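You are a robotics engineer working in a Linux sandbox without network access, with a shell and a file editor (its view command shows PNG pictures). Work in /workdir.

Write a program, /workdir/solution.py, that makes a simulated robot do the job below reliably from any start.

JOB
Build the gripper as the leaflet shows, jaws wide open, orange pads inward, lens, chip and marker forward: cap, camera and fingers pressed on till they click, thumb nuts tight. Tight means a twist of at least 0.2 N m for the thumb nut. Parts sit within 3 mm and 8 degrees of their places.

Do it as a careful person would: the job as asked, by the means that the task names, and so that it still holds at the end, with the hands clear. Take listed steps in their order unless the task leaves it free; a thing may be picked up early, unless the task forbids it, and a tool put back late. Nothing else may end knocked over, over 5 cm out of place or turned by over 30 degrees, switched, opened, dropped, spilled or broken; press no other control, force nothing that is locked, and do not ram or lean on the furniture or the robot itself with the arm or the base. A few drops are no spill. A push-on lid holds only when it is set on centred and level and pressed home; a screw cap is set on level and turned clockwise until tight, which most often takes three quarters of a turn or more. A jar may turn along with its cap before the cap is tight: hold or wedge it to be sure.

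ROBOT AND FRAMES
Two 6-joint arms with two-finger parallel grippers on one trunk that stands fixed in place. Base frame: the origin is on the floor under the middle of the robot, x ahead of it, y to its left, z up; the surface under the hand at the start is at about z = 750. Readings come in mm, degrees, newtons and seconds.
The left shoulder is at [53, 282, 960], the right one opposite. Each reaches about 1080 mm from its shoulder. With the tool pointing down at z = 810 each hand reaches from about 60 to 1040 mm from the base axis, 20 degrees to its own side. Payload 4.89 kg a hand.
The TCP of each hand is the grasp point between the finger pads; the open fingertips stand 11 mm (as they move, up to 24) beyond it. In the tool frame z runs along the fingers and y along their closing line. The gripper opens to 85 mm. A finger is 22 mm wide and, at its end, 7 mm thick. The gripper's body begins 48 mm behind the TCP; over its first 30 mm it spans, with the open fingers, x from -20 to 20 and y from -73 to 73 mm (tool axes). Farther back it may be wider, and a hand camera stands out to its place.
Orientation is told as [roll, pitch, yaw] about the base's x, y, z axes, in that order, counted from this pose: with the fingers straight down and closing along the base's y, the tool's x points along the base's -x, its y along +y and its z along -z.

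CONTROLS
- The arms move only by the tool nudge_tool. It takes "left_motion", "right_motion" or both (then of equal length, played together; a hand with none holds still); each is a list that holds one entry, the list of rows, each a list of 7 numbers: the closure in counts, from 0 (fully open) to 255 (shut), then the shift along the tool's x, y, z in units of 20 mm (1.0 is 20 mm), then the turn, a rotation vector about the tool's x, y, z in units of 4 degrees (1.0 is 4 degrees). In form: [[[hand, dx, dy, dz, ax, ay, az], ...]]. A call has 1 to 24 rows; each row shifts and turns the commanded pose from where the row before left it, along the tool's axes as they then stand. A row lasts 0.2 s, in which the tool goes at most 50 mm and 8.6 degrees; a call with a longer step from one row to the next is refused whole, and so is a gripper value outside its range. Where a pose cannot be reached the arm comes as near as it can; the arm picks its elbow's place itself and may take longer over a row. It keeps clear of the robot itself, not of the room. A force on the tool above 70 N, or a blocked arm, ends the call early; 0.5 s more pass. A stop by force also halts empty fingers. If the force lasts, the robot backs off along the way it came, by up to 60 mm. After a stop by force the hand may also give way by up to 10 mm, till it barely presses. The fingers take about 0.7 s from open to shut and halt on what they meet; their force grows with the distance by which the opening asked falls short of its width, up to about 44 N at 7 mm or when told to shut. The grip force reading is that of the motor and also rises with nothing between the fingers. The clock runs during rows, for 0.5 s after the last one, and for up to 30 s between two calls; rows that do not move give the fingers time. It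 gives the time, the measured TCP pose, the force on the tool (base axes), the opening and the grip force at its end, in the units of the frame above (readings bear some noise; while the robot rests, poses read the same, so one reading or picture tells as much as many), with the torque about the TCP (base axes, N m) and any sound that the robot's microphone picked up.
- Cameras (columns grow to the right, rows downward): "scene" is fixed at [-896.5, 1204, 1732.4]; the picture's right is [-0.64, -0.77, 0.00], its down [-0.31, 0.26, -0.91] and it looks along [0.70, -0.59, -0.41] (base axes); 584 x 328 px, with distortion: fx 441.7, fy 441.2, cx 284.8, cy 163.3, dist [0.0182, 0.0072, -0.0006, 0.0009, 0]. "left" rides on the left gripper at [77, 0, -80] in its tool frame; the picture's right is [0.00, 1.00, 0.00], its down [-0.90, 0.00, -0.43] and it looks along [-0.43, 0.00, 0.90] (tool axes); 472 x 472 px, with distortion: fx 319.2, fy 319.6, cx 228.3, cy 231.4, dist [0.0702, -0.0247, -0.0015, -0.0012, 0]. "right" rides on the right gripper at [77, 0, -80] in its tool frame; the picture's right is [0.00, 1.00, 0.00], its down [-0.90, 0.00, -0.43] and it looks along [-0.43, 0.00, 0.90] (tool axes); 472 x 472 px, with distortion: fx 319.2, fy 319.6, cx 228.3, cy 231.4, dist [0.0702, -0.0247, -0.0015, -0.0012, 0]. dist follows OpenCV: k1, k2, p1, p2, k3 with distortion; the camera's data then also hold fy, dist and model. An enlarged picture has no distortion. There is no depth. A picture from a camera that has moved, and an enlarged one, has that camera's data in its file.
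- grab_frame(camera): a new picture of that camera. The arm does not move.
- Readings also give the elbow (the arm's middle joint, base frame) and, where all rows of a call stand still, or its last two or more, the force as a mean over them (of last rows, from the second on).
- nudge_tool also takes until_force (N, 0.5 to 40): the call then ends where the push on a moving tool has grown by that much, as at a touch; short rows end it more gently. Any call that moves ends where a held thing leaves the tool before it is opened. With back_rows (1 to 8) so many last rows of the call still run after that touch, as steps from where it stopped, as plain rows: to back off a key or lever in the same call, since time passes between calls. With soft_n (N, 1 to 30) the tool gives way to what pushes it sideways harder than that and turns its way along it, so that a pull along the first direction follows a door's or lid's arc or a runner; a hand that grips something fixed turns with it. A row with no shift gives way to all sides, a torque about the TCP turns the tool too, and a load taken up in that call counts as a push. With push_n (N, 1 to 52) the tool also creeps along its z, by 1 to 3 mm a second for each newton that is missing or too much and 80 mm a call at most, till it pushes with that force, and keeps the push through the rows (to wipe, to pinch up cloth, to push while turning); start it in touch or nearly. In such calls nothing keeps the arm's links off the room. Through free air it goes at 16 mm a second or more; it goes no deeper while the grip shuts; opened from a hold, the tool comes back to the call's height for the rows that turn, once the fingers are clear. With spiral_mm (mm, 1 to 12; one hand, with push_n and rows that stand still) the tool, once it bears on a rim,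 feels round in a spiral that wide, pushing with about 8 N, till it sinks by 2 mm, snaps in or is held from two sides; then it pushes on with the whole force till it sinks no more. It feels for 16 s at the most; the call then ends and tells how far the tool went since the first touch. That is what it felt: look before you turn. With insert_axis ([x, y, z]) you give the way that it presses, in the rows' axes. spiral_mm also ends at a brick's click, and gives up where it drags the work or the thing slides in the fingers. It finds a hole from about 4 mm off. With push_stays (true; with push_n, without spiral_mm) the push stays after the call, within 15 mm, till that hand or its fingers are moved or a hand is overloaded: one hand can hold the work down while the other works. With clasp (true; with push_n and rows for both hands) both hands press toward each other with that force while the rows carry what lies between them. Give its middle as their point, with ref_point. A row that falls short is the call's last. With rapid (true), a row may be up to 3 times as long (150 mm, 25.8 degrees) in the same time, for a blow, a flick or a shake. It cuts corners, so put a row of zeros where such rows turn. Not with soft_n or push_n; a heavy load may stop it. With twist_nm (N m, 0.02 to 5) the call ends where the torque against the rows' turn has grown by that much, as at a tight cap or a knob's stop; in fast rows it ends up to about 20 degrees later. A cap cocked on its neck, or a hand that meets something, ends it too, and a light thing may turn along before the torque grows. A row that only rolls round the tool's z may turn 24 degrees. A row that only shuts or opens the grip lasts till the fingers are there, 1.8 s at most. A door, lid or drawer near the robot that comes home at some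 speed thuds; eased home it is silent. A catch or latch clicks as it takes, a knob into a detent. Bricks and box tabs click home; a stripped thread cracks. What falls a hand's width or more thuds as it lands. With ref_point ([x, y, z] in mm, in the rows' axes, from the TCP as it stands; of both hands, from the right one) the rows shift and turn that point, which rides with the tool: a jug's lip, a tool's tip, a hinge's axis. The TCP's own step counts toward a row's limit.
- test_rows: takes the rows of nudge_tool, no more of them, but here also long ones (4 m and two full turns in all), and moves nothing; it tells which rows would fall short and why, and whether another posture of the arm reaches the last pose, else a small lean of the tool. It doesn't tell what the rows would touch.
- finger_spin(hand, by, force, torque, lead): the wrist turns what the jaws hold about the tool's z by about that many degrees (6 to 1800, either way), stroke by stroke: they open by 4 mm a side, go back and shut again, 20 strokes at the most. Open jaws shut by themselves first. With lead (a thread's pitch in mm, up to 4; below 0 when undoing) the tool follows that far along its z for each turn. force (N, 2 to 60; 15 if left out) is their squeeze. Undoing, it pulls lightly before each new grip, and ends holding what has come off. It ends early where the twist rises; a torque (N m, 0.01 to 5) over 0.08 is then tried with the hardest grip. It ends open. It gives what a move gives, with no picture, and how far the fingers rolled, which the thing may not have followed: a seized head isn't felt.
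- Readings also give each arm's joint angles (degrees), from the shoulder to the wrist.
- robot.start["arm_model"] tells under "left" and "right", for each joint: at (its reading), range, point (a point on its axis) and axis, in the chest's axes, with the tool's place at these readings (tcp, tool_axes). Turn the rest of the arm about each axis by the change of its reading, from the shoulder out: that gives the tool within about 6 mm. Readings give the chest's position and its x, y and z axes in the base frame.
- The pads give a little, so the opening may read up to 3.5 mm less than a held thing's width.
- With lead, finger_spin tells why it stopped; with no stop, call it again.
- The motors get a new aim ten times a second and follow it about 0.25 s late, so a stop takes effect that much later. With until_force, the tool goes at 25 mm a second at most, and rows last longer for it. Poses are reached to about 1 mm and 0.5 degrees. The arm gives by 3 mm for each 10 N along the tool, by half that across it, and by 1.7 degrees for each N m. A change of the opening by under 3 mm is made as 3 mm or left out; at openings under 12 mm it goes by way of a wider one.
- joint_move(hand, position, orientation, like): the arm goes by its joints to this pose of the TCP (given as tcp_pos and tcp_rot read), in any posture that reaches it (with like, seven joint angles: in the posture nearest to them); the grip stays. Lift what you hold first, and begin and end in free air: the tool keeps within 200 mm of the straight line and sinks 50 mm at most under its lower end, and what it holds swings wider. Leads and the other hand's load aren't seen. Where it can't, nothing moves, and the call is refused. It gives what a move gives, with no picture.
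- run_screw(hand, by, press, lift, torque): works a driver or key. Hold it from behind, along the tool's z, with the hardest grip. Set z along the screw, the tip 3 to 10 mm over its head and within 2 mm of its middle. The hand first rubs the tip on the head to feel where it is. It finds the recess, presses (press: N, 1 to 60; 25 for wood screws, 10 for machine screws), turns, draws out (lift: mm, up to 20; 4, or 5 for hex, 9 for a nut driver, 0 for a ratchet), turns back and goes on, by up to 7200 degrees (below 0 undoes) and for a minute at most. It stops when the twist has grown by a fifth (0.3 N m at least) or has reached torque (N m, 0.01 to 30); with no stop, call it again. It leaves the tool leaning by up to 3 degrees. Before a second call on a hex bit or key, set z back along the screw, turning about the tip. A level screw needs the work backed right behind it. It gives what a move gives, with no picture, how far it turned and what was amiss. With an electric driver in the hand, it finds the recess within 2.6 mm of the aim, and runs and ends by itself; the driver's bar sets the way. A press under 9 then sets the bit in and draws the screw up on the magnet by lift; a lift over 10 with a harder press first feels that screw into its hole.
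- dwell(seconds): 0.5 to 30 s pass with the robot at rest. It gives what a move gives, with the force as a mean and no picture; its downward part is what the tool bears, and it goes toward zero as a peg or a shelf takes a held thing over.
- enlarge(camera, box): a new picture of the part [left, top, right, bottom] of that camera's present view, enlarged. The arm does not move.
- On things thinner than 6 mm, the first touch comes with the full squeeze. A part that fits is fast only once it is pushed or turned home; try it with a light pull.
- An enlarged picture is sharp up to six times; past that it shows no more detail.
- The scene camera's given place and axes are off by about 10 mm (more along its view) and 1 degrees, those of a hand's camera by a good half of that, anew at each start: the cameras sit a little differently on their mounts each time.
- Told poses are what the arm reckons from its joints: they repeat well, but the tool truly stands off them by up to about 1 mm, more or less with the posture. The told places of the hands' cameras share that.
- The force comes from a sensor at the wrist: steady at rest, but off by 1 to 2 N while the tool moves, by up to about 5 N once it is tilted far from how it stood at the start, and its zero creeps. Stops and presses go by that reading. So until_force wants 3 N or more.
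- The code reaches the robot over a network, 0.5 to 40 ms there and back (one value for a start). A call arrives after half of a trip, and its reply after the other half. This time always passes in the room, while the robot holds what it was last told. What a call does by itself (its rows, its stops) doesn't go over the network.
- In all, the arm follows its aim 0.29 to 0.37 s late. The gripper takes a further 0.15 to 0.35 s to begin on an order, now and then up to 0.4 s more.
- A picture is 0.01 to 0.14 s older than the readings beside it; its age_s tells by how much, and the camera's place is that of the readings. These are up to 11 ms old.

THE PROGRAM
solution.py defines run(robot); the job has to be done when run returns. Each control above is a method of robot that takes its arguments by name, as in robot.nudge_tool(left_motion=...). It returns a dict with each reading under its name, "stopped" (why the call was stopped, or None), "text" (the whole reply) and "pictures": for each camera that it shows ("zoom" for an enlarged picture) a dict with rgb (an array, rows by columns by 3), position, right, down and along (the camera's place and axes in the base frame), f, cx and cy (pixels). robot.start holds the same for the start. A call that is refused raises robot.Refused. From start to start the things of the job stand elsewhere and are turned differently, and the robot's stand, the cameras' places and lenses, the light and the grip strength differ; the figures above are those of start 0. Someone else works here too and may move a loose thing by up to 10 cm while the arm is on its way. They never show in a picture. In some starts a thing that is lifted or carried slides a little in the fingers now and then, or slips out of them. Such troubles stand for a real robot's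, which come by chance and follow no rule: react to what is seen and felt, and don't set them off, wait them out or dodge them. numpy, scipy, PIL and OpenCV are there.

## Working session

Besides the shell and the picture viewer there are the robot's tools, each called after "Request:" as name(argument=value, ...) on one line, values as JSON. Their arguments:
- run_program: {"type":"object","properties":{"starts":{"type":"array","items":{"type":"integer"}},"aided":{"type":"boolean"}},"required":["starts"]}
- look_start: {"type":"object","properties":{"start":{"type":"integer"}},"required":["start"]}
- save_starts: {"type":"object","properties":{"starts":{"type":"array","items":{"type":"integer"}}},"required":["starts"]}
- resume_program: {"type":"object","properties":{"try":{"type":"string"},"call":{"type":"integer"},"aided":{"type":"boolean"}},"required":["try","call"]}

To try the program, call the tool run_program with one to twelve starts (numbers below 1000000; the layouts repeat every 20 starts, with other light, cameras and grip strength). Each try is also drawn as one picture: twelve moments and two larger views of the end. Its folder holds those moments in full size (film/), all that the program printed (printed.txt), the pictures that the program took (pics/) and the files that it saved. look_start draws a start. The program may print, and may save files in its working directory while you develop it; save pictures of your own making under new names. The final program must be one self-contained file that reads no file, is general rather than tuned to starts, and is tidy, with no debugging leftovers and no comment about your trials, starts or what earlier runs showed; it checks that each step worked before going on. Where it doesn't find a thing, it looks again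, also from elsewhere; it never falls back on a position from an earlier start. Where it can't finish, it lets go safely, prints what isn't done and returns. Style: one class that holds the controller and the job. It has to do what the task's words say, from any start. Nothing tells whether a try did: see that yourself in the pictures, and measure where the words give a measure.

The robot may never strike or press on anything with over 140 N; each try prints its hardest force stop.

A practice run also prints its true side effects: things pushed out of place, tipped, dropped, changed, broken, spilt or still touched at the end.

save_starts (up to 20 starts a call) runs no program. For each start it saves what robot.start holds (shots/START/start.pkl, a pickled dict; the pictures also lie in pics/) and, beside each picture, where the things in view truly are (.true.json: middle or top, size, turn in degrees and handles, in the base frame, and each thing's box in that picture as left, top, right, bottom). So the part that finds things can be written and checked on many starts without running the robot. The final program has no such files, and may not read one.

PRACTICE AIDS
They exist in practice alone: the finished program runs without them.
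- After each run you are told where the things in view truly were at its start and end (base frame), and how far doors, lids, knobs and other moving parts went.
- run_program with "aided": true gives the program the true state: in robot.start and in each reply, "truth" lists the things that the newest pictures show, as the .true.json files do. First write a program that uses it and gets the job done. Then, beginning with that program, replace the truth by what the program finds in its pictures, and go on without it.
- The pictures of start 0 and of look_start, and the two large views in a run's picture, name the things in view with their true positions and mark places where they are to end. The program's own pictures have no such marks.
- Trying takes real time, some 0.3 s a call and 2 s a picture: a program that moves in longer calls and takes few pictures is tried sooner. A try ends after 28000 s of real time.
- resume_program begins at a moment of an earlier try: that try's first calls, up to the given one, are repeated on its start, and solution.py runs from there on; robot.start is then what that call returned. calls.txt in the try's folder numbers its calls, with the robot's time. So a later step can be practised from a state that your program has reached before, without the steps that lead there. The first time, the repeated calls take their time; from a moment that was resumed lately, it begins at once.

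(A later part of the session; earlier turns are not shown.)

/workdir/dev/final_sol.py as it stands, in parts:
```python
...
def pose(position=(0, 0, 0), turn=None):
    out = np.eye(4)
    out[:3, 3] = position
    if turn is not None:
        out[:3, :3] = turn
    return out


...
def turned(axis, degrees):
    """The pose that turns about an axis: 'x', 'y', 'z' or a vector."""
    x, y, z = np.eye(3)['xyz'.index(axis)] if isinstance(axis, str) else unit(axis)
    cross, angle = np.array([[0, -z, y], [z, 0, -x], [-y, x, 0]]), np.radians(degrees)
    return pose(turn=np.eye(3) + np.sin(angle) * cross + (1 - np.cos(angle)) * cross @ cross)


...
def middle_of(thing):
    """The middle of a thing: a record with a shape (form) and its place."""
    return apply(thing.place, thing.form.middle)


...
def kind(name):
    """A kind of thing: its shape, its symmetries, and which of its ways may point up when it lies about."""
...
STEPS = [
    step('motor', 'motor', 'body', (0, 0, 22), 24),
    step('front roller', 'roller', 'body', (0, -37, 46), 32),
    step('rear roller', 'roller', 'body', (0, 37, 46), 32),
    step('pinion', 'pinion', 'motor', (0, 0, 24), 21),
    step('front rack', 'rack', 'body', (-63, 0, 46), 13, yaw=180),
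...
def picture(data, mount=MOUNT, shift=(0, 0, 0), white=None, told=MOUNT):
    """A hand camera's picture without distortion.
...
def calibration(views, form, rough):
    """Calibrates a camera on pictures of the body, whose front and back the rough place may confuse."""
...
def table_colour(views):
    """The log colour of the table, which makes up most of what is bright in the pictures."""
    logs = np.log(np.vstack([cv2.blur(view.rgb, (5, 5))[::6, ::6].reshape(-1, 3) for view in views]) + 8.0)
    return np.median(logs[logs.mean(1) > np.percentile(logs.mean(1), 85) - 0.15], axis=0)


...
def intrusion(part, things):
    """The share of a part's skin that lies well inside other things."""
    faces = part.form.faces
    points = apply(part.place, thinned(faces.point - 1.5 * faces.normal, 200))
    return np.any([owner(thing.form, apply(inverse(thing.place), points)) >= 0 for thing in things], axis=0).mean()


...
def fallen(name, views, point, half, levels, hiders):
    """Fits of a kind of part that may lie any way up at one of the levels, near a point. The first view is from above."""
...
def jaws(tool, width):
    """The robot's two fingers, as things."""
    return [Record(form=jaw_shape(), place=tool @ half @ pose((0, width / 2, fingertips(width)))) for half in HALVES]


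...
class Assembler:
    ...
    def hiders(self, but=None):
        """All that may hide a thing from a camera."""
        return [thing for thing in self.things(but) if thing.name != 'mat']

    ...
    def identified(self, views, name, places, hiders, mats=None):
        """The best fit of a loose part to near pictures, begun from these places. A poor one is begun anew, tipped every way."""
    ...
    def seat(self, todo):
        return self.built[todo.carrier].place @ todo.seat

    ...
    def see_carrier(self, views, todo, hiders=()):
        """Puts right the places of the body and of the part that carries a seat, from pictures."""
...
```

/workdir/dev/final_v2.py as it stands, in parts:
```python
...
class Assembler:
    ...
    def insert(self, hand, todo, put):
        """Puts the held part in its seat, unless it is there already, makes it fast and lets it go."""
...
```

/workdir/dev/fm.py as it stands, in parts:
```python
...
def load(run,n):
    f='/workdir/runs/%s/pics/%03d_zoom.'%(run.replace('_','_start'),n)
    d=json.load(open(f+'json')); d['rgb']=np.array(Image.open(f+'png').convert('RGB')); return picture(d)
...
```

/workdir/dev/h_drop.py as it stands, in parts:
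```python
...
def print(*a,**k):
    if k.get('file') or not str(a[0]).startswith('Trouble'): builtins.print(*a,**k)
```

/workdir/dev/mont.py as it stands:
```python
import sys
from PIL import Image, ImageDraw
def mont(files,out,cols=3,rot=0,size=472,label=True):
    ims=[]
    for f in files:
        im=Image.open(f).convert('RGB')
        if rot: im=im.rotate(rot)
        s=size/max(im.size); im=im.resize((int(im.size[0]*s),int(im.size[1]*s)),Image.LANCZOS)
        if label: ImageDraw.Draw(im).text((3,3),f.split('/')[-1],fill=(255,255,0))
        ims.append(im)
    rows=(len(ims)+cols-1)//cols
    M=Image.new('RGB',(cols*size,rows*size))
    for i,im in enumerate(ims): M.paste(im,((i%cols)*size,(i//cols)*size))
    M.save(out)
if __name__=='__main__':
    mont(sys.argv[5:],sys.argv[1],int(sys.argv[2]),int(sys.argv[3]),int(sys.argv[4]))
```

```bash
cd /workdir && P=runs/031_start2105/pics; python3 dev/mont.py pics/a.png 3 0 520 $P/742_zoom.png $P/744_zoom.png $P/746_zoom.png $P/1409_zoom.png $P/1411_zoom.png $P/1413_zoom.png; sed -n 120,200p src/b_parts.py; sed -n 1,25p dev/h_drop.py; cat dev/rerun.py | head -60
```

```text
                          box(0, 100, -22, 22, -125, -66)], spacing=6)


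def turns(count, flips=False):
    """The poses that leave a part looking the same: turns about z, and maybe the same upside down."""
    return [turned('z', 360 * k / count) @ turned('x', flip) for k in range(count) for flip in ((0, 180) if flips else (0,))]


def leaning(*angles):
    return [(np.sin(a), 0, np.cos(a)) for a in np.radians(angles)]


SIDES = [(1, 0, 0), (-1, 0, 0), (0, 1, 0), (0, -1, 0)]
AXES = SIDES + [(0, 0, 1), (0, 0, -1)]


def across(*bearings):
    return [(np.cos(a), np.sin(a), 0) for a in np.radians(bearings)]


@lru_cache(None)
def kind(name):
    """A kind of thing: its shape, its symmetries, and which of its ways may point up when it lies about."""
    build, symmetries, rests = {
        'body': (body_shape, turns(1), leaning(0)),
        'mat': (mat_shape, turns(4), leaning(0)),
        'stand': (stand_shape, turns(4), leaning(0)),
        'motor': (motor_shape, turns(4), leaning(0, 90, 145)),
        'roller': (roller_shape, turns(24, True), leaning(0, 40, 90)),
        'pinion': (pinion_shape, turns(4, True), leaning(0, 30)),
        'rack': (rack_shape, turns(1), leaning(0) + [(0, -1, 0), (0.3, 0.3, -1), (0, 1, 0)]),
        'cover': (cover_shape, turns(2, True), leaning(0) + [(0, 1, 0)]),
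        'cap': (cap_shape, turns(24), leaning(0, 25, 45, 90, 140, 180)),
        'nut': (nut_shape, turns(24), leaning(0, 25, 45, 90, 140, 180)),
        'camera': (camera_shape, turns(1), SIDES[:2] + [(0, 1, 0.15), (0, -1, 0.06)] + leaning(0)),
        'tile': (tile_shape, turns(1), leaning(0) + SIDES[2:]),
        'card': (card_shape, turns(1), leaning(0) + SIDES[2:]),
        'finger': (finger_shape, turns(1), SIDES[2:] + [(1, 0, 0.2), (-1, 0, 0.3)] + leaning(0)),
        'tip': (tip_shape, turns(1), leaning(0, 180, 45, -45) + SIDES + [(0, 1, 1), (0, -1, 1)]),
    }[name]
    form = build()
    centre = pose(UP * form.middle[2])
    return Record(form=form, symmetries=[centre @ turn @ inverse(centre) for turn in symmetries], rests=unit(rests),
                  usual=4 if name in ('camera', 'finger') else 1, round=len(symmetries) >= 24, fixed=name in ('body', 'mat'))


def flipped(axis, height):
    return pose(UP * height) @ turned(axis, 180) @ pose(-UP * height)


# Other poses of a part that a picture may be taken for.
LOOK_ALIKES = {
    'rack': [pose((7.854, 0, 0)), pose((-7.854, 0, 0))],
    'cap': [flipped('x', 7)],
    'nut': [flipped('x', 7.5), flipped('x', 10)],
    'camera': [turned('z', yaw) for yaw in (90, 180, 270)],
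    'tile': [flipped(axis, 27) for axis in 'xyz'],
    'card': [flipped(axis, 27) for axis in 'xyz'],
    'tip': [flipped('x', 16)]}

PLATES = 'tile', 'card'

# Where a part can be held, the best way first: the point between the pads, their closing line and the width.
PLATE_HOLDS = ([((0, 0, 50), (0, 1, 0), 4)] + [((0, y, z), (1, 0, 0), 40) for z in (44, 20) for y in (1.5, -1.5)]
               + [((0, y, 27), UP, 54) for y in (1.5, -1.5)]
               + [((x, 0, z), (0, 1, 0), 4) for x, z in ((16, 44), (-16, 44), (0, 4))])
HOLDS = {
    'motor': [((0, 0, 16), (0, 1, 0), 42)],
    'roller': [((0, 0, 6.2), (0, 1, 0), 15.8), ((0, 0, 6.2), UP, 12.4)],
    'pinion': [((0, 0, 6), line, 33.7) for line in across(15, 45, 75)] + [((0, 0, 6), UP, 12)],
    'rack': [((0, 0, 22), (0, 1, 0), 12), ((0, 0, 22), (1, 0, 0), 12), ((0, 4, 6), (1, 0, 0), 24), ((0, 9.65, 6), (0, 1, 0), 37.3),
             ((-30, 20.5, 6), (0, 1, 0), 15.5), ((-30, 23, 6), UP, 12)],
    'cover': [((x, 0, 4.9), (0, 1, 0), 28) for x in (0, 20)] + [((20, 0, 4.9), UP, 9.8), ((48, 0, 4.9), (0, 1, 0), 28)],
    'cap': [((0, 0, 7), (0, 1, 0), 21), ((0, 0, 7), UP, 14)],
    'nut': [((0, 0, 10), (0, 1, 0), 26.6), ((0, 0, 7.5), UP, 15)],
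    'camera': [((0, 0, 76), (1, 0, 0), 34), ((0, -3, 76), (0, 1, 0), 26)]
              + [((0, 0, z), line, 12) for z in (45, 18) for line in across(0, 90)],
    'tile': PLATE_HOLDS,
    'card': PLATE_HOLDS,
    'finger': [((-5, 0, 42), (0, 1, 0), 22), ((-8, 0, 63), (1, 0, 0), 8), ((0, 0, 12), (1, 0, 0), 22),
               ((-3.7, 0, 36), unit((3, 0, 1)), 22.3)],
POS={0: [601, -92], 1: [584, 59], 2: [590, -78], 3: [510, -10], 4: [692, -110], 5: [536, -42], 6: [564, 32], 7: [669, -22], 8: [561, -116], 9: [667, -30], 10: [699, 93], 11: [607, -28], 12: [704, 57], 13: [555, -35], 14: [474, -80], 15: [592, -40], 16: [598, 18], 17: [492, -55], 18: [475, -102], 19: [614, -65]}
FIRST={0:0,1:0,3:2,4:3,5:5,6:6,9:8,10:9,12:11,14:12,16:12,19:13}
DROPPED=set()
_lower=Assembler.lower_in
def first_of(self):
    if not hasattr(self,'layout'):
        p=self.built['body'].place[:2,3]; self.layout=min(POS,key=lambda k:np.linalg.norm(p-POS[k])); log('LAYOUT',self.layout)
    return self.layout,FIRST.get(self.layout,0)
def lower_in(self,hand,todo,put):
    k,first=first_of(self); i=[t.label for t in STEPS].index(todo.label)
    if first<=i<first+6 and todo.label not in DROPPED:
        DROPPED.add(todo.label); rng=np.random.default_rng(100*k+i); arm=self.arms[hand]
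        start=lifted(put.tool,todo.entry+6-todo.early); way=unit((arm.aim-start)[:3,3]*[1,1,0])
        start=pose(way*rng.uniform(0,70))@start
        self.travel(hand,next((lifted(start,up) for up in range(10,90,10) if self.free(hand,lifted(start,up),10)),lifted(start,90)))
        self.set_jaws(hand,85); arm.load.width=200; log('TESTDROP',todo.label,middle_of(self.held(hand))); raise RuntimeError('test drop')
    return _lower(self,hand,todo,put)
Assembler.lower_in=lower_in
_survey=Assembler.survey; NS=[0]
class GiveUp(Exception): pass
def survey(self):
    NS[0]+=1
    if NS[0]>3: raise GiveUp()
    _survey(self)
Assembler.survey=survey
"""python3 dev/rerun.py RUN_START : replays the recorded replies through the current dev/sol.py prepare()"""
import sys,resource,time
sys.path.insert(0,'/workdir/dev')
from replay import *
import sol
from sol import *
class Fake:
    class Refused(Exception): pass
    def __init__(s,C,n=0): s.C=C; s.n=n; s.start=s.dec(C[n][2]); s.clock=0
    def dec(s,r):
        r=dict(r); r['pictures']={k:{**p,'rgb':cv2.imdecode(p['rgb'],1)} for k,p in r['pictures'].items()}; return r
    def __getattr__(s,name):
        def f(**kw):
            s.n+=1
            if s.n>=len(s.C): raise EOFError
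            assert s.C[s.n][0]==name,(s.n,name,s.C[s.n][0])
            return s.dec(s.C[s.n][2])
        return f
Assembler.note=lambda s,*a,**k: print(s.robot.n,*a)
def rss(): return resource.getrusage(resource.RUSAGE_SELF).ru_maxrss//1024
if __name__=='__main__':
    C=calls(sys.argv[1].replace('_','_start'),False); print(rss())
    A=Assembler(Fake(C))
    for name in 'find_mats','take_stock','calibrate','scan':
        def wrap(f,name):
            def g(*a,**k):
                r=f(*a,**k); print(name,rss(),time.process_time()); return r
            return g
        setattr(A,name,wrap(getattr(A,name),name))
    A.prepare(0)
    for t in A.things(): print(t.name,round(getattr(t,'merit',0),2),middle_of(t).round())
```

View /workdir/pics/a.png

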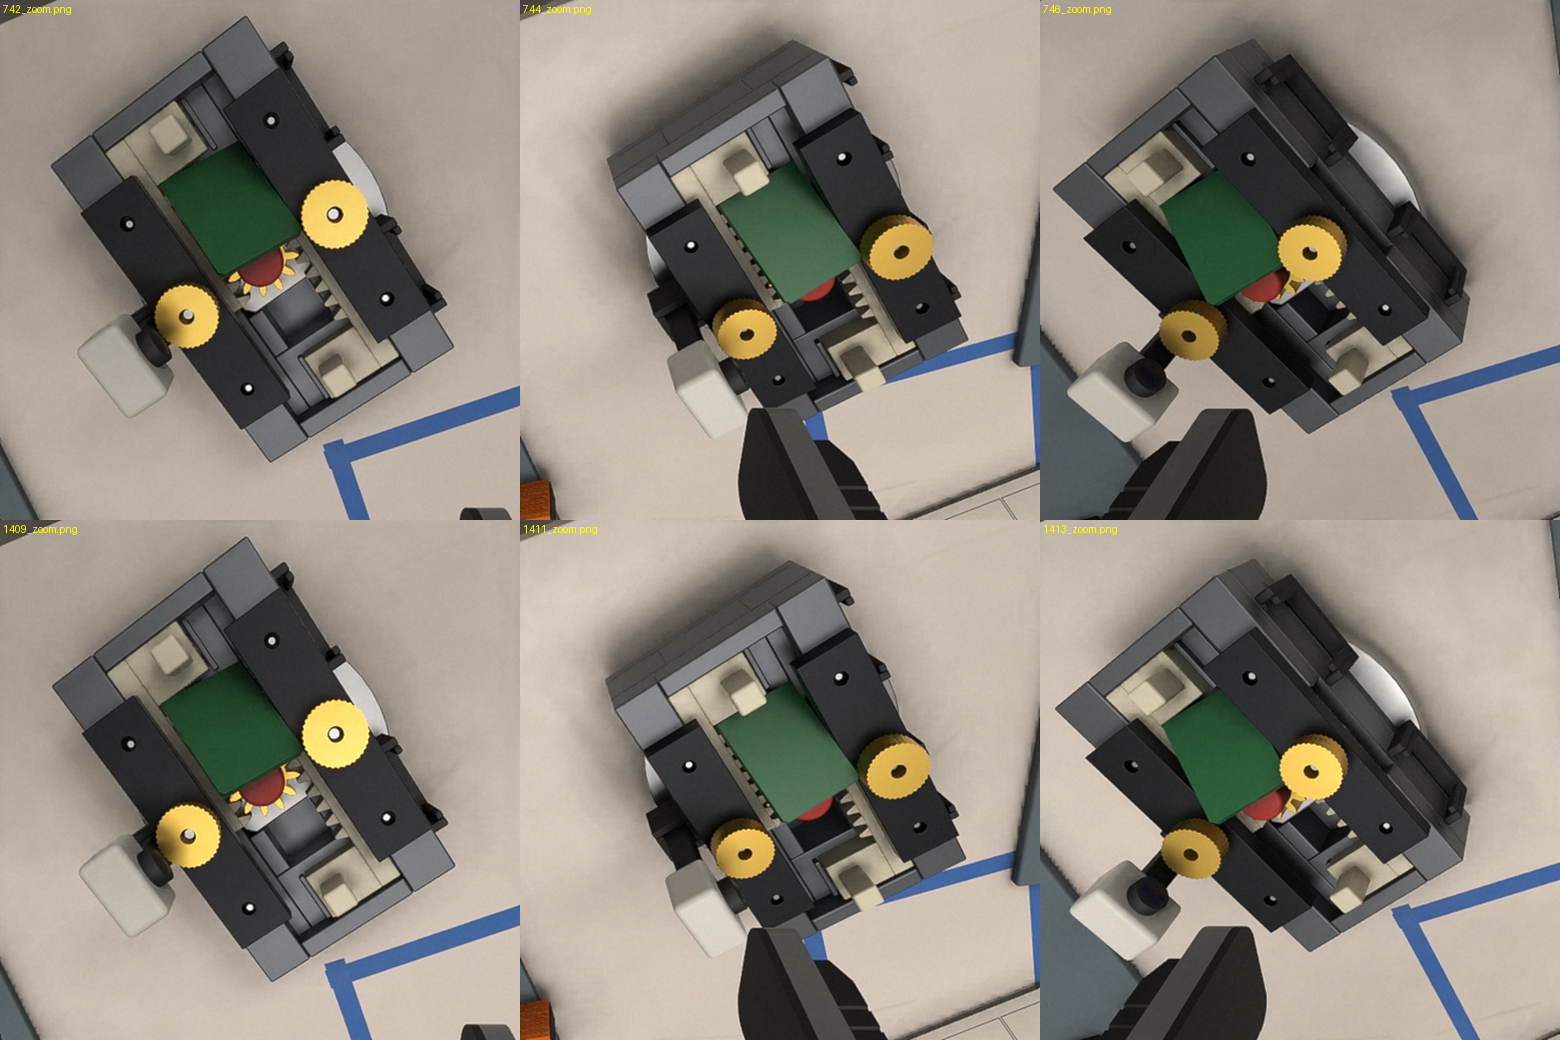

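```bash
cd /workdir && cat src/c_vision.py | sed -n 1,177p; grep -n "def look" -A28 src/d_robot.py; grep -n "def card_shape" -A14 src/b_parts.py
```

```text
# ------------------------------------------------------------------ pictures

MOUNT = pose((77, 0, -80), np.array([[0, 1, 0], [-0.9026, 0, -0.4305], [-0.4305, 0, 0.9026]]).T)


def picture(data, mount=MOUNT, shift=(0, 0, 0), white=None, told=MOUNT):
    """A hand camera's picture without distortion.

    mount is the camera's true pose on the hand and told the one that its data are reckoned with,
    shift the error of the arm's told place and white the table's colour in this camera.
    """
    rgb, f, centre = data['rgb'], data['f'], np.array([data['cx'], data['cy']])
    if 'dist' in data:
        lens, ideal = (np.array([[f, 0, centre[0]], [0, fy, centre[1]], [0, 0, 1]]) for fy in (data['fy'], f))
        maps = cv2.initUndistortRectifyMap(lens, np.array(data['dist']), None, ideal, rgb.shape[1::-1], cv2.CV_32F)
        rgb = cv2.remap(rgb, *maps, cv2.INTER_CUBIC, borderMode=cv2.BORDER_REPLICATE)
    u, _, vt = np.linalg.svd(np.array([data['right'], data['down'], data['along']]).T)
    tool = pose(np.add(data['position'], shift), u @ vt) @ inverse(told)
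    return Record(rgb=rgb, f=f, centre=centre, size=np.array(rgb.shape[1::-1]), tool=tool, pose=tool @ mount, hiders=[],
                  white=white, soft=cv2.GaussianBlur(rgb, (0, 0), 1.0),
                  tone=cv2.GaussianBlur(np.log(rgb.astype(np.float32) + 30), (0, 0), 0.8))


def project(view, points):
    local = (points - view.pose[:3, 3]) @ view.pose[:3, :3]
    return view.centre + view.f * local[..., :2] / np.maximum(local[..., 2:], 1)


def on_level(view, pixels, z):
    """The points at a height that lie behind the pixels."""
    flat = (np.asarray(pixels, float) - view.centre) / view.f
    rays = np.concatenate([flat, np.ones_like(flat[..., :1])], axis=-1) @ view.pose[:3, :3].T
    return view.pose[:3, 3] + rays * (z - view.pose[2, 3]) / rays[..., 2:]


def shows(view, pixels, margin=3):
    return np.all((pixels >= margin) & (pixels <= view.size - 1 - margin), axis=-1)


def sample(image, pixels):
    pixels = pixels.astype(np.float32)
    return cv2.remap(image, pixels[..., 0], pixels[..., 1], cv2.INTER_LINEAR, borderMode=cv2.BORDER_REPLICATE)


def in_sight(view, points, hiders):
    """Which points are in the picture and behind none of the hiders."""
    eye, keep = view.pose[:3, 3], shows(view, project(view, points))
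    ray = unit(eye - points)
    for other in list(hiders) + view.hiders:
        towards = middle_of(other) - points
        near = keep & (np.linalg.norm(towards - ray * dot(towards, ray).clip(0)[:, None], axis=1) < other.form.radius)
        if near.any():
            back = inverse(other.place)
            keep[near] = ~hides(other.form, apply(back, points[near] + 0.5 * ray[near]), apply(back, eye))
    return keep


def edge_steps(view, form, place, reach, hiders, limit):
    """A shape's edges in a picture, each with the steps in tone within reach (mm) of it."""
    points, across, blur = edges_from(form, apply(inverse(place), view.pose[:3, 3]), limit)
    keep = in_sight(view, apply(place, points), hiders)
    if keep.sum() < 8:
        return None
    points, world = points[keep], apply(place, points[keep])
    pixels = project(view, world)
    normals = unit(project(view, world + 0.1 * across[keep] @ place[:3, :3].T) - pixels)
    scale = view.f / apply(inverse(view.pose), world)[:, 2]
    half = int(np.ceil(max(reach * np.median(scale), 2))) + 2
    along = np.arange(-half, half + 1)
    line = pixels[:, None] + along[None, :, None] * normals[:, None]
    profile = sum(sample(view.tone, line + k * normals[:, None, ::-1] * [1, -1]) for k in (-1.3, 0, 1.3)) / 3
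    slope = np.linalg.norm(profile[:, 2:] - profile[:, :-2], axis=2) / 2
    before, here, after = slope[:, :-2], slope[:, 1:-1], slope[:, 2:]
    peaks = np.where((here > before) & (here >= after) & shows(view, line[:, 2:-2], 1), here, 0)
    best = np.argsort(-peaks, axis=1)[:, :4]
    fraction = 0.5 * (before - after) / np.minimum(before - 2 * here + after, -1e-9)
    strength = np.take_along_axis(peaks, best, 1)
    return Record(view=view, points=points, pixels=pixels, normals=normals, scale=scale, strength=strength, share=keep.mean(),
                  steps=along[2:-2][best] + np.take_along_axis(fraction, best, 1).clip(-0.5, 0.5),
                  clear=strength ** 2 / (strength ** 2 + 0.025 ** 2), blur=np.hypot(0.5 / scale, blur[keep]),
                  ways=np.c_[normals, -dot(normals, pixels - view.centre) / view.f] @ view.pose[:3, :3].T)


def matches(edges, world, width):
    """Misfits (mm) of the edge points, moved to world, to their likeliest steps, and how good these are."""
    moved = dot(project(edges.view, world) - edges.pixels, edges.normals)
    misfit = (edges.steps - moved[:, None]) / edges.scale[:, None]
    fitness = edges.clear * np.exp(-0.5 * misfit ** 2 / (width ** 2 + edges.blur[:, None] ** 2))
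    best = np.arange(len(misfit)), (fitness * edges.strength ** 0.3).argmax(1)
    return misfit[best], fitness[best]


def slid(views, form, place, shifts, hiders=()):
    """The place, moved by one of the shifts, where a shape's edges lie best on those of the pictures, with a score."""
    scores = np.zeros(len(shifts))
    for edges in filter(None, (edge_steps(view, form, place, 0, hiders, 600) for view in views)):
        tone = cv2.GaussianBlur(edges.view.tone.mean(2), (0, 0), 1.0)
        slopes = np.dstack([cv2.Sobel(tone, cv2.CV_32F, 1 - k, k) / 8 for k in (0, 1)])
        for k in range(0, len(shifts), 300):
            pixels = project(edges.view, apply(place, edges.points) + shifts[k:k + 300, None])
            power = dot(sample(slopes, pixels), edges.normals) ** 2
            scores[k:k + 300] += np.mean(shows(edges.view, pixels) * power / (power + 0.015 ** 2), axis=1)
    return Record(place=pose(shifts[scores.argmax()]) @ place, score=scores.max())


def refine(views, form, place, widths, hiders=(), trust=(30, 30), play=0.2, limit=400, frame=np.eye(4)):
    """Fits a shape's edges to pictures, in rounds that allow the given misfits (mm).

    trust is how far the first place may be off (mm and degrees, or six such along the
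    axes of frame), play how far each camera's place may be. The score runs from 0 to 1,
    as does the share of the edges that nothing hides.
    """
    spread = np.repeat(trust, 6 // len(trust)) * np.repeat([1, np.pi / 180], 3)
    axes = np.kron(np.eye(2), frame[:3, :3])
    prior = np.diag(np.full(6 + 3 * len(views), play ** -2.0))
    prior[:6, :6] = axes @ np.diag(spread ** -2.0) @ axes.T
    first, shifts, found = place, np.zeros((len(views), 3)), []
    for width in widths:
        found = [(i, edge_steps(view, form, place, 2 * width + 0.7, hiders, limit)) for i, view in enumerate(views)]
        found = [(i, edges) for i, edges in found if edges]
        for _ in range(3):
            middle = apply(place, form.middle)
            normal, pull = prior.copy(), -prior @ np.r_[change(first, place, form.middle), shifts.ravel()]
            for i, edges in found:
                world = apply(place, edges.points)
                misfit, fitness = matches(edges, world + shifts[i], width)
                weight = 25 / len(world) * fitness / (width ** 2 + edges.blur ** 2)
                slopes = np.c_[edges.ways, np.cross(world - middle, edges.ways), edges.ways]
                index = np.r_[0:6, 6 + 3 * i:9 + 3 * i]
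                normal[np.ix_(index, index)] += slopes.T @ (slopes * weight[:, None])
                pull[index] += slopes.T @ (weight * misfit)
            step = np.linalg.solve(normal, pull)
            place, shifts = nudged(place, step[:6], middle), shifts + step[6:].reshape(-1, 3)
    fitness = [matches(edges, apply(place, edges.points) + shifts[i], 0.25)[1] for i, edges in found]
    return Record(place=place, score=np.concatenate(fitness).mean() if fitness else 0.0,
                  share=sum(edges.share for _, edges in found) / max(1, len(views)))


def hand_eye(views, fits, place):
    """The camera's pose on the hand, and the pose of a thing that it was fitted to from several sides."""
    seen = [inverse(view.pose) @ fit.place for view, fit in zip(views, fits)]
    weights = np.repeat([1 / 0.4, 1 / np.radians(0.08)], 3)

    def misfits(x):
        mount, thing = nudged(MOUNT, x[:6]), nudged(place, x[6:])
        return np.concatenate([weights * change(thing, view.tool @ mount @ one, 50 * UP) for view, one in zip(views, seen)])

    best = least_squares(misfits, np.zeros(12), x_scale=np.tile(1 / weights, 2), loss='soft_l1').x
    return nudged(MOUNT, best[:6]), nudged(place, best[6:])


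def reading_errors(views):
    """How the TCP's readings differ from the pictures' tool poses: by a bias in the base's axes and an offset in the tool's."""
    slopes = [np.c_[np.eye(3), view.tool[:3, :3]] for view in views] + [np.diag([0.5] * 3 + [0.05] * 3)]
    misfits = [view.reading - view.tool[:3, 3] for view in views] + [np.zeros(6)]
    bias, offset = np.split(np.linalg.lstsq(np.vstack(slopes), np.concatenate(misfits), rcond=None)[0], 2)
    return bias, offset * (np.linalg.norm(offset) > 0.5)


def calibration(views, form, rough):
    """Calibrates a camera on pictures of the body, whose front and back the rough place may confuse."""
    shifts = np.mgrid[-30:31:2, -30:31:2, -30:31:7.5].reshape(3, -1).T
    starts = [[slid([view], form, rough @ half, shifts @ view.pose[:3, :3].T).place for view in views] for half in HALVES]
    turned_fits = [[refine([view], form, place, (3, 2, 1, 0.5, 0.3), play=0.001, limit=800) for view, place in zip(views, places)]
                   for places in starts]
    fits = max(turned_fits, key=lambda fits: sum(fit.score for fit in fits))
    good = sorted(range(len(views)), key=lambda k: -fits[k].score)[:max(3, sum(fit.score > 0.5 for fit in fits))]
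    mount, place = hand_eye([views[k] for k in good], [fits[k] for k in good], fits[good[0]].place)
    for widths in (3, 1.5, 0.8, 0.4), (0.8, 0.4, 0.2, 0.15):
        for view in views:
            view.pose = view.tool @ mount
        fits = [refine([view], form, place, widths, play=0.001, limit=1500) for view in views]
        mount, place = hand_eye(views, fits, place)
    worst = min(refine([view], form, place, (0.2,), trust=(0.3, 0.1)).score for view in views)
    return Record(mount=mount, place=place, score=worst)


274:    def look(self, hand, point=None, radius=None):
275-        """A picture from where the hand is: all of it, or enlarged round a point."""
276-        arm = self.arms[hand]
277-        if point is None:
278-            data = self.robot.grab_frame(camera=hand)['pictures'][hand]
279-        else:
280-            whole = arm.lens
281-            local = apply(inverse(self.tool(hand) @ arm.mount), point)
282-            size = whole['rgb'].shape[0]
283-            half = np.clip(whole['f'] * radius * np.linalg.norm(local) / local[2] ** 2, size / 12, size / 2)
284-            middle = np.clip([whole['cx'], whole['cy']] + whole['f'] * local[:2] / local[2], half, size - half)
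285-            data = self.robot.enlarge(camera=hand, box=np.r_[middle - half, middle + half].tolist())['pictures']['zoom']
286-        view = picture(data, arm.mount, arm.shift, arm.white, arm.told)
287-        view.hand, view.reading, view.hiders = hand, self.reply[hand + '_tcp_pos'], jaws(view.tool, self.width(hand))
288-        arm.bias += 0.2 * (self.tool(hand)[:3, 3] - view.tool[:3, 3])
289-        return view
290-
77:def card_shape():
78-    return shape([plate('green'), box(-8, 8, -4.5, -2, 26, 42, 'black'), box(-13, 2, -4.8, -2, 11, 19, 'steel')])
79-
80-
81-def finger_shape():
82-    outline = [(-11, 21.4), (11, 21.4), (11, 26.8), (1, 52), (-17, 52), (-17, 44)]
83-    return shape([box(-11, 11, -11, 11, 0, 21.4, 'blue', 0.8), prism(outline, -11, 11, 'blue', 0.8, turned('x', 90)),
84-                  box(-12, -4, -7, 7, 52, 72, 'blue', 1.0)], [box(-6.5, 6.5, -6.5, 6.5, 0, 21)])
85-
86-
87-def tip_shape():
88-    return shape([box(-8.4, 8.4, -11.4, 11.4, 0, 21, 'black', 0.6), box(-8.4, 8.4, -11.3, 11.3, 21, 31.8, 'black', 2),
89-                  box(-11.7, -8.4, -10.5, 10.5, 1, 32, 'orange', 0.3), box(-8.4, -4, -10.5, 10.5, 31.8, 32, 'orange')],
90-                 [box(-4.5, 4.5, -7.5, 7.5, 0, 20)], 0.7)
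91-
```

```bash
cd /workdir && sed -n 318,500p src/e_job.py; cat dev/vn.py | head -30
```

```text
            place = pose(place[:3, 3], np.c_[np.cross(level, place[:3, 2]), level, place[:3, 2]])
        return place

    def picker(self, hand, part, slack):
        """For the grasps of a part: which of them may serve where it lies, and a function that tells how one does.

        The fingers may come more level than the part lies, by the slack, and turn it as they shut.
        """
        places = np.array([self.lying(part) @ same for same in kind(part.name).symmetries])
        things, usable = self.things(part), steep(part.name, places, 62 + slack)

        @lru_cache(None)
        def pick(number):
            grasp = grasps(part.name)[number]
            tools = [levelled(place @ grasp.tool, slack) for place in places[usable[number]]]
            tools = roughly_free([tool for tool in tools if tool[2, 2] < -0.47 and abs(tool[2, 1]) < 0.75], grasp.width + 6, things)
            return tools and fits_hand(part.name, grasp) and self.easiest(hand, tools, grasp.width, things)

        return Record(usable=usable.any(1), pick=pick)

    def transfer(self, hand, part, picker, goals, lean, limit):
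        """The best grasp, at a cost under the limit, that serves where a part lies and at one of the goals, within a lean."""
        things, best, usable = self.things(part), None, steep(part.name, goals, lean)
        for number in np.flatnonzero(usable.any(1) & picker.usable):
            grasp = grasps(part.name)[number]
            pick = grasp.cost < limit and picker.pick(number)
            if pick and grasp.cost + pick.cost < limit:
                tools = roughly_free([*np.array(goals)[usable[number]] @ grasp.tool], grasp.width + 6, things)
                put = self.easiest(hand, tools, grasp.width, things)
                if put and grasp.cost + pick.cost + put.cost < limit:
                    limit = grasp.cost + pick.cost + put.cost
                    best = Record(grasp=grasp, pick=pick, put=put, cost=limit, final=lean < 10)
        return best

    def seat(self, todo):
        return self.built[todo.carrier].place @ todo.seat

    def free_spots(self, part, mat):
        """Up to three points on a mat that have room for a part."""
        others = np.vstack([apply(thing.place, thing.form.edges.point[::5]) for thing in self.hiders(part)]
                           + [stray.point for stray in self.strays if stray.merit > 0.3])
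        reach = 95 - 0.6 * part.form.radius
        spots = apply(mat.place, [(x, y, 8) for x, y in product(np.linspace(-reach, reach, 7), repeat=2)])
        room = cKDTree(others[:, :2]).query(spots[:, :2])[0] - part.form.radius
        appeal = np.minimum(room, 60) - 0.05 * np.linalg.norm(spots - middle_of(part), axis=1) - 0.05 * np.abs(spots[:, 0] - 600)
        chosen = []
        for k in np.argsort(-appeal):
            if room[k] > 8 and all(np.linalg.norm(spots[k] - other) > 60 for other in chosen):
                chosen.append(spots[k])
        return chosen[:3]

    def resting_places(self, hand, part, up, mat):
        """Poses over free spots of a mat in which a part has one of its ways up.

        A part on its side is laid with its top toward the arm, as far as the arm has room to take it from there.
        A squat one may be let go a little higher.
        """
        lying, height = aligning(up, UP) @ pose(-part.form.middle), 7 if kind(part.name).round and up[2] else 2
        places = []
        for spot in self.free_spots(part, mat):
            toward = np.degrees(np.arctan2(*(self.arms[hand].base - spot)[1::-1]) - np.arctan2(*lying[1::-1, 2]))
            yaws = [yaw for yaw in toward + np.array([0, 30, -30, 60, -60, 90, -90])
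                    if self.wrist(hand, spot, unit(-UP - 1.5 * (turned('z', yaw) @ lying)[:3, 2]))[1] > 60][:3]
            yaws = range(0, 360, 45) if up[2] or part.place[2, 2] < -0.5 else yaws
            places += [lifted(rested(part.form, pose(spot) @ turned('z', yaw) @ lying, [mat]), height) for yaw in yaws]
        return places

    def plan(self, hand, part, todo, moves):
        """The next move for a part, if any grasp is free: to its seat or, to be gripped anew, to a mat, upright or as it lies.

        The more such moves it has behind it, the less another is liked; the fourth goes to the other mat.
        A cover is set down aslant rather than on its edge, so that it falls flat.
        """
        seat = lifted(self.seat(todo), todo.early)
        seats, best, limit = [seat @ same for same in kind(part.name).symmetries], None, np.inf
        side = unit(max(SIDES, key=lambda way: self.lying(part)[2, :3] @ way) + 0.65 * UP * (part.name == 'cover'))
        mats = sorted(self.named('mat'), key=lambda mat: np.linalg.norm(middle_of(mat) - middle_of(part)), reverse=moves == 3)
        options = (0, None, None), (4, UP, mats[0]), (11, side, mats[0]), (14, UP, mats[1]), (16, -UP, mats[0]), (18, side, mats[1])
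        for slack in 0, 12, 24:
            picker = self.picker(hand, part, slack)
            for detour, up, mat in options:
                extra = detour * (1 + 2 * moves) + 0.5 * slack
                goals = extra < limit and (self.resting_places(hand, part, up, mat) if mat else seats)
                plan = goals and self.transfer(hand, part, picker, goals, 62 if mat else 5, limit - extra)
                if plan:
                    best, limit = plan, plan.cost + extra
        return best

    def ways_out(self, part):
        """The level shifts that a part is free to make on firm ground and that open it to most grasps from above."""
        things, skin = self.things(part), apply(part.place, part.form.edges.point[::3])
        sole = np.c_[skin[:, :2], np.full(len(skin), skin[:, 2].min() - 3)]
        places = [self.lying(part) @ same for same in kind(part.name).symmetries]
        pairs = np.argwhere(steep(part.name, places, 12))
        holds = [(places[k], grasps(part.name)[number]) for number, k in pairs[thinned(np.arange(len(pairs) // 2), 120)]]
        tight = min(0, rooms(skin + 2 * UP, things).min()) - 0.2

        def free(shift):
            return rooms(skin + shift + 2 * UP, things).min() > tight and np.mean(rooms(sole + shift, things) < 0) > 0.4

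        def appeal(shift):
            room = [room_for(pose(shift) @ place @ grasp.tool, grasp.width + 6, things) for place, grasp in holds]
            return np.sum(np.clip(room, 0, 2)) + 1 - 0.01 * np.linalg.norm(shift)

        shifts = [np.r_[way, 0] for length in (8, 16, 28, 45, 70) for way in ring(length, 16)]
        rated = [(appeal(shift), shift) for shift in shifts if all(free(shift * k / 5) for k in range(1, 6))]
        rated.sort(key=lambda pair: -pair[0])
        return [shift for score, shift in rated if score > 0.4 * rated[0][0]]

    def plan_shove(self, hand, part):
        """How the shut fingers take a part into the open: from behind it or, failing that, pressed on its top."""
        things, faces, middle, shifts = self.things(part), part.form.faces, middle_of(part), self.ways_out(part)
        skin = apply(part.place, faces.point)
        low = np.r_[middle[:2], skin[:, 2].min() + min(3, 0.4 * np.ptp(skin[:, 2]))]
        tops = skin[faces.normal @ part.place[2, :3] > 0.7]
        tops = tops[thinned(np.argsort(np.linalg.norm(tops - middle - 20 * UP, axis=1)), 12)]
        moves = [(low - unit(shift) * (np.max((middle - skin) @ unit(shift)) + 17), shift + 5 * unit(shift), 0) for shift in shifts]
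        moves += [(top, shift, 3) for shift in shifts for top in tops]
        for (point, shift, press), yaw in product(moves, range(0, 360, 30)):
            way = [upright(point + shift * k / 4 + fingertips(0) * UP, yaw) for k in range(5)]
            if self.effort(hand, way[0]) < 2 and all(self.reaches(hand, tool) and room_for(tool, 0, things) > 2.5 for tool in way):
                return way[0], shift, press
        self.refuted.append(part)
        raise RuntimeError('the %s cannot be reached' % part.name)

    # -------------------------------------------------------------- handling

    def shove(self, hand, part):
        """Moves a part that no grasp can reach into the open."""
        tool, shift, press = self.plan_shove(hand, part)
        self.shunned.append(tool)
        self.set_jaws(hand, 0)
        self.travel(hand, lifted(tool, 50))
        if self.move(hand, lifted(tool, 12), pace=5, until_force=4, rest=0):
            self.move(hand, lifted(tool, -press), pace=2, until_force=4)
        start = self.tool(hand)
        self.note('  touch', press, change(tool, start), self.reply[hand + '_ft_force'], 'shift', shift)
        self.move(hand, lifted(start, -press))
        self.move(hand, pose(shift - press * UP) @ start, pace=4, until_force=12)
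        self.note('  drag', change(start, self.tool(hand)), self.reply['stopped'], self.reply[hand + '_ft_force'])
        part.place = pose((self.tool(hand) - start)[:3, 3] * (0.9, 0.9, 0)) @ part.place
        self.move(hand, lifted(self.arms[hand].aim, 50), pace=15)

    def grip(self, hand, part, plan):
        """Grips a part as planned, after a last look at it. A plate that lies flat is taken right at the floor."""
        arm, grasp, mats = self.arms[hand], plan.grasp, self.named('mat')
        self.travel(hand, drawn_back(plan.pick.tool, 45))
        view = self.look(hand, middle_of(part), max(35, part.form.radius + 10))
        fit = appraised([view], part.name, part.place, (1.2, 0.6, 0.3, 0.2), self.hiders(part),
                        trust=(1.2, 1.2, 0.4, 0.5, 0.5, 1.5))
        self.note('pregrasp', round(fit.merit, 2), change(part.place, fit.place, part.form.middle), views=[view], items=[fit])
        if fit.merit < 0.2:
            raise RuntimeError('the %s has been moved' % part.name)
        planned = pose(middle_of(fit) - middle_of(part)) @ plan.pick.tool
        spare = height_over_floor(apply(planned, hand_points(round(grasp.width))[0]), mats)
        tool = lifted(planned, -spare - 0.3) if part.name in PLATES and spare < 4 else planned
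        self.set_jaws(hand, plan.pick.opening)
        self.move(hand, drawn_back(tool, 25), rest=0)
        if not self.move(hand, tool, pace=5, until_force=6) and gap(self.tool(hand), tool)[0] > 2.5:
            raise RuntimeError('the fingers met something on their way to the %s' % part.name)
        self.set_jaws(hand, grasp.width - 8)
        if self.reply[hand + '_finger_force'] < 12:
            self.wait(hand, 5)
        self.note('  grip', self.width(hand), grasp.width, self.reply[hand + '_finger_force'], self.reply[hand + '_ft_force'], change(tool, self.tool(hand)))
        as_planned, perched = -4 < self.width(hand) - grasp.width < 2.5, self.perched(part)
        if not as_planned:
            self.set_jaws(hand, 0 if perched else plan.pick.opening)
        if as_planned or perched and self.width(hand) > 3:
            spots = self.free_spots(part, min(mats, key=lambda mat: np.linalg.norm(middle_of(mat) - arm.base))) if perched else []
            self.loose = [other for other in self.loose if other is not part]
            refuge = pose(spots[0] + part.form.radius * UP - middle_of(part)) @ tool if spots else tool
            arm.load = Record(name=part.name, form=part.form, place=inverse(tool) @ planned @ inverse(grasp.tool),
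                              width=self.width(hand), refuge=[refuge])
        if not as_planned:
            raise RuntimeError('the fingers missed the %s' % part.name)

    def holds(self, hand):
        load = self.arms[hand].load
        return load is not None and self.width(hand) > load.width - min(4, load.width / 2)

    def held(self, hand):
        """The part in the hand, as a thing."""
        load = self.arms[hand].load
from tools import *
from cl import mk
def notes(run):
    if 'runs/' not in run: run=sorted(glob.glob('/workdir/runs/*'+run))[-1]
    C=calls(run,False); out={}
    with open(run+'/notes.pkl','rb') as f:
        while True:
            try: n,what,V,items,things=pickle.load(f)
            except Exception: break
            out[n]=(what,V,items,things)
    def get(n):
        what,V,items,things=out[n]; R=lambda L:[Record(name=a,form=kind(a).form,place=p) for a,p in L]
        return Record(what=what,views=[mk(C,d) for d in V],items=R(items),things=R([t for t in things if t[0]!='mat']),mats=R([t for t in things if t[0]=='mat']))
    return get
def crop(v,form,place,size=300,pad=1.3,g=.6,hiders=()):
    c=project(v,apply(place,form.middle)); s=v.f/np.linalg.norm(v.pose[:3,3]-apply(place,form.middle)); r=min(max(form.radius,25)*s*pad,250); k=size/(2*r)
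    A=np.array([[k,0,size/2-k*c[0]],[0,k,size/2-k*c[1]]]); im=cv2.warpAffine(gam(v.rgb,g).astype(np.uint8),A,(size,size),flags=cv2.INTER_CUBIC)
    e=edge_steps(v,form,place,1,hiders,700)
    if e:
        for u,w in e.pixels@A[:,:2].T+A[:,2]: cv2.circle(im,(int(u*16),int(w*16)),11,(255,0,0),-1,cv2.LINE_AA,4)
    return im
if __name__=='__main__':
    ims=[];L=[]; cache={}
    for a in sys.argv[1:]:
        run,*ns=a.split(':'); run=run.replace('_','_start') if '_' in run else 'start'+run; g=cache.get(run) or cache.setdefault(run,notes(run))
        for n in ns:
            N=g(int(n)); it=N.items[0]
            for v in N.views: ims.append(crop(v,it.form,it.place,330,hiders=[t for t in N.things if np.abs(t.place-it.place).max()>3 or t.name!=it.name])); L.append('%s #%s %s'%(run[-3:],n,N.what))
    sm(ims,'pics/a.png',min(6,len(ims)),330,L)
```

```bash
cd /workdir && cp dev/final_v2.py dev/fsol.py && cat > dev/ob2.py <<'EOF'
import sys,json,glob,pickle,os,time
sys.path.insert(0,'/workdir/dev')
import importlib
S=importlib.import_module(os.environ.get('SOL','fsol'))
globals().update({k:v for k,v in vars(S).items() if not k.startswith('__')})
from PIL import Image
P='/workdir/runs/031_start2105/pics/'
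def raw(n,k='zoom'):
    j=json.load(open(P+'%03d_%s.json'%(n,k))); j['rgb']=np.array(Image.open(P+'%03d_%s.png'%(n,k)).convert('RGB')); return j
if __name__=='__main__':
    for f in sorted(glob.glob(P+'*_zoom.json'),key=lambda f:int(f.split('/')[-1].split('_')[0]))[:26]:
        j=json.load(open(f)); print(f.split('/')[-1],j['position'],j['f'])
    for n in range(736,790):
        if os.path.exists(P+'%03d_zoom.json'%n):
            j=raw(n); p=np.array(j['position']); a=np.array(j['along']); 
            ray=a+np.array(j['right'])*(236-j['cx'])/j['f']+np.array(j['down'])*(236-j['cy'])/j['f']
            print(n,p,(p+ray*(770-p[2])/ray[2]).round())
EOF
python3 dev/ob2.py; sed -n 1,60p src/d_robot.py | grep -n "def \|class " ; grep -n "def hiders" -B12 -A12 src/*.py | cut -c1-170; grep -n "def hand_for" -A5 src/*.py | cut -c1-170
```

```text
009_zoom.json [499.6, -450.7, 1230.0] 647.2
012_zoom.json [739.6, -449.3, 1229.7] 646.7
016_zoom.json [738.9, -224.9, 1229.8] 646.7
019_zoom.json [499.2, -226.1, 1229.9] 646.9
024_zoom.json [499.7, 449.8, 1230.0] 646.9
027_zoom.json [740.0, 450.3, 1229.5] 647.3
030_zoom.json [740.0, 225.0, 1229.2] 646.7
034_zoom.json [739.8, 0.1, 1228.7] 645.6
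037_zoom.json [500.1, 0.3, 1229.5] 646.7
040_zoom.json [499.5, 225.0, 1230.0] 647.2
050_zoom.json [595.6, -116.3, 987.8] 525.5
052_zoom.json [534.6, -103.0, 1001.4] 527.3
054_zoom.json [528.9, -55.1, 1008.2] 525.5
057_zoom.json [386.1, -70.6, 948.4] 526.5
059_zoom.json [440.3, -44.2, 986.8] 524.9
061_zoom.json [443.0, 65.4, 955.6] 525.3
067_zoom.json [595.3, 28.6, 987.6] 525.4
069_zoom.json [535.0, 15.1, 1000.6] 525.7
071_zoom.json [528.4, -32.4, 1008.4] 525.4
074_zoom.json [385.4, -18.2, 948.3] 527.0
076_zoom.json [440.4, -43.7, 987.9] 527.6
078_zoom.json [443.0, -153.2, 955.7] 526.7
083_zoom.json [464.7, 293.9, 972.1] 671.8
085_zoom.json [462.2, 184.7, 972.2] 782.7
088_zoom.json [358.7, 307.6, 971.9] 781.7
090_zoom.json [407.7, 313.9, 915.9] 808.1
736 [ 464.4   27.6 1228.8] [463.  30. 770.]
739 [ 464.4  251.9 1230.7] [463. 255. 770.]
742 [ 507.6  -35.5 1093.7] [546. -46. 770.]
744 [ 357.8 -116.5 1094.6] [555. -46. 770.]
746 [ 443.6  121.3 1095. ] [556. -45. 770.]
750 [643.4  67.5 967.4] [668.  75. 770.]
752 [602.6 -31.8 967.5] [668.  78. 770.]
754 [548.  118.5 968.4] [670.  74. 770.]
756 [676.6 104.1 976.4] [702. 103. 770.]
758 [603.7  24.4 975.8] [707. 108. 770.]
760 [604.1 184.3 976.8] [708.  98. 770.]
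762 [316.6  59.4 967.9] [336.  42. 770.]
764 [210.2  44.4 967.6] [338.  43. 770.]
766 [313.1 166.6 968.5] [336.  39. 770.]
768 [ 724.7  108.6 1019.1] [753.  97. 770.]
770 [ 604.5   45.4 1018.9] [755.  99. 770.]
772 [ 673.5  234.3 1019.4] [755.  95. 770.]
775 [ 678.1 -292.3  970.2] [ 699. -307.  770.]
777 [ 571.5 -306.8  970.1] [ 702. -306.  770.]
779 [ 673.7 -184.2  970.4] [ 699. -309.  770.]
783 [314.2  91.6 968.5] [340.  90. 770.]
785 [242.1  11.9 968.2] [341.  92. 770.]
787 [242.5 171.5 968.2] [342.  89. 770.]
7:def fingertips(width):
12:def upright(position, yaw):
17:def tilt_of(tool):
21:def drawn_back(tool, distance):
25:def levelled(tool, most):
31:def jaws(tool, width):
37:def hand_points(width):
47:def rooms(points, things):
59:def room_for(tool, width, things):
src/d_robot.py-214-        self.play(hand, [self.arms[hand].aim] * rows, **options)
src/d_robot.py-215-
src/d_robot.py-216-    def set_jaws(self, hand, width):
src/d_robot.py-217-        grip = int(np.clip(round(3 * (85.1 - width)), 0, 255))
src/d_robot.py-218-        if grip != self.arms[hand].grip:
src/d_robot.py-219-            self.arms[hand].grip = grip
src/d_robot.py-220-            self.wait(hand, 1)
src/d_robot.py-221-
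src/d_robot.py-222-    def things(self, but=None):
src/d_robot.py-223-        """All that stands in the room, but one thing."""
src/d_robot.py-224-        return [thing for thing in self.fixtures + self.loose + list(self.built.values()) if thing is not but]
src/d_robot.py-225-
src/d_robot.py:226:    def hiders(self, but=None):
src/d_robot.py-227-        """All that may hide a thing from a camera."""
src/d_robot.py-228-        return [thing for thing in self.things(but) if thing.name != 'mat']
src/d_robot.py-229-
src/d_robot.py-230-    def named(self, name):
src/d_robot.py-231-        return [thing for thing in self.fixtures + self.loose if thing.name == name]
src/d_robot.py-232-
src/d_robot.py-233-    def free(self, hand, tool, room, spare=12):
src/d_robot.py-234-        """Whether the hand, with what it holds, can be at a pose with so much room around it and reach to spare."""
src/d_robot.py-235-        things, load = self.things(), self.arms[hand].load
src/d_robot.py-236-        if not self.reaches(hand, tool, spare) or room_for(tool, self.width(hand), things) < room:
src/d_robot.py-237-            return False
src/d_robot.py-238-        return not load or rooms(apply(tool @ load.place, load.form.edges.point[::2]), things).min() > room
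src/d_robot.py:262:    def hand_for(self, thing):
src/d_robot.py-263-        """The hand on a thing's side of the body, with the other one moved out of its way."""
src/d_robot.py-264-        hand = 'left' if middle_of(thing)[1] > self.built['body'].place[1, 3] / 2 else 'right'
src/d_robot.py-265-        self.take_turn(hand)
src/d_robot.py-266-        return hand
src/d_robot.py-267-
```

```bash
cd /workdir && cat > dev/ob3.py <<'EOF'
from ob2 import *
def setup():
    white=table_colour([picture(raw(n)) for n in (9,12,16,19)])
    if not os.path.exists('/tmp/cal2105.pkl'):
        V=[picture(raw(n),white=white) for n in (67,69,71,74,76,78)]
        rough=pose((536,-40,750))@turned('z',-165)
        c=calibration(V,kind('body').form,rough); print(c.score,c.place.round(2))
        pickle.dump((c.mount,c.place),open('/tmp/cal2105.pkl','wb'))
    mount,place=pickle.load(open('/tmp/cal2105.pkl','rb'))
    def view(n):
        v=picture(raw(n),mount,white=white); v.hiders=jaws(v.tool,85); return v
    A=Assembler.__new__(Assembler); A.note=lambda *a,**k:None
    A.built={'body':Record(name='body',form=kind('body').form,place=place)}
    A.fixtures=[Record(name='mat',form=kind('mat').form,place=pose((600,-340,750))),Record(name='mat',form=kind('mat').form,place=pose((560,260,750)))]; A.loose=[]
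    for t in STEPS[:12]: A.built[t.label]=Record(name=t.name,form=kind(t.name).form,place=A.seat(t))
    return A,view
if __name__=='__main__':
    A,view=setup(); todo=STEPS[12]
    views=[view(n) for n in (742,744,746)]
    A.see_carrier(views,todo); body=A.built['body']; hiders=A.hiders()
    t=time.time()
    fits=fallen('card',views,middle_of(body),140,(4,22,42,62),hiders); print(len(fits),time.time()-t)
    for f in fits[:14]: print(round(f.merit,2),round(f.faces,2),middle_of(f).round(),f.place[2,:3].round(2),round(intrusion(f,A.built.values()),2))
    places=[f.place for f in fits if intrusion(f,A.built.values())<0.2][:12]
    best=A.identified(views,'card',places,hiders); f=best
    print('best',round(f.merit,2),round(f.faces,2),middle_of(f).round(),f.place[2,:3].round(2),round(intrusion(f,A.built.values()),2),time.time()-t)
    pickle.dump(best.place,open('/tmp/best.pkl','wb'))
EOF
cd dev && python3 ob3.py
```

```text
0.6805298870053591 [[-9.7000e-01  2.6000e-01 -0.0000e+00  5.3617e+02]
 [-2.6000e-01 -9.7000e-01 -0.0000e+00 -4.0150e+01]
 [-0.0000e+00 -0.0000e+00  1.0000e+00  7.4972e+02]
 [ 0.0000e+00  0.0000e+00  0.0000e+00  1.0000e+00]]
160 18.86308264732361
0.29 0.64 [495. -48. 791.] [-0.03  0.32  0.95] 0.33
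0.23 0.6 [509. -26. 790.] [ 0.18  0.17 -0.97] 0.7
0.21 0.37 [519. -70. 791.] [ 0.99 -0.1  -0.03] 0.89
0.2 0.46 [490. -51. 789.] [0.01 0.1  1.  ] 0.66
0.2 0.43 [517. -65. 806.] [-0.98 -0.01  0.2 ] 0.47
0.19 0.47 [490. -51. 789.] [0.01 0.12 0.99] 0.57
0.19 0.44 [512. -67. 796.] [ 0.09 -0.01  1.  ] 0.64
0.19 0.46 [485. -35. 795.] [ 0.46  0.01 -0.89] 0.5
0.19 0.74 [493. -49. 829.] [-0.07  0.04  1.  ] 0.0
0.19 0.51 [501. -25. 824.] [ 0.28 -0.09  0.96] 0.16
0.19 0.42 [517. -66. 806.] [-0.98 -0.04  0.2 ] 0.5
0.18 0.48 [511. -67. 792.] [-0.01 -0.02  1.  ] 0.73
0.18 0.39 [505. -70. 796.] [ 0.08 -0.03  1.  ] 0.65
0.18 0.52 [506. -21. 816.] [ 0.96 -0.11  0.25] 0.33
best 0.22 0.75 [493. -50. 826.] [-0.07  0.05  1.  ] 0.0 25.06179404258728
```

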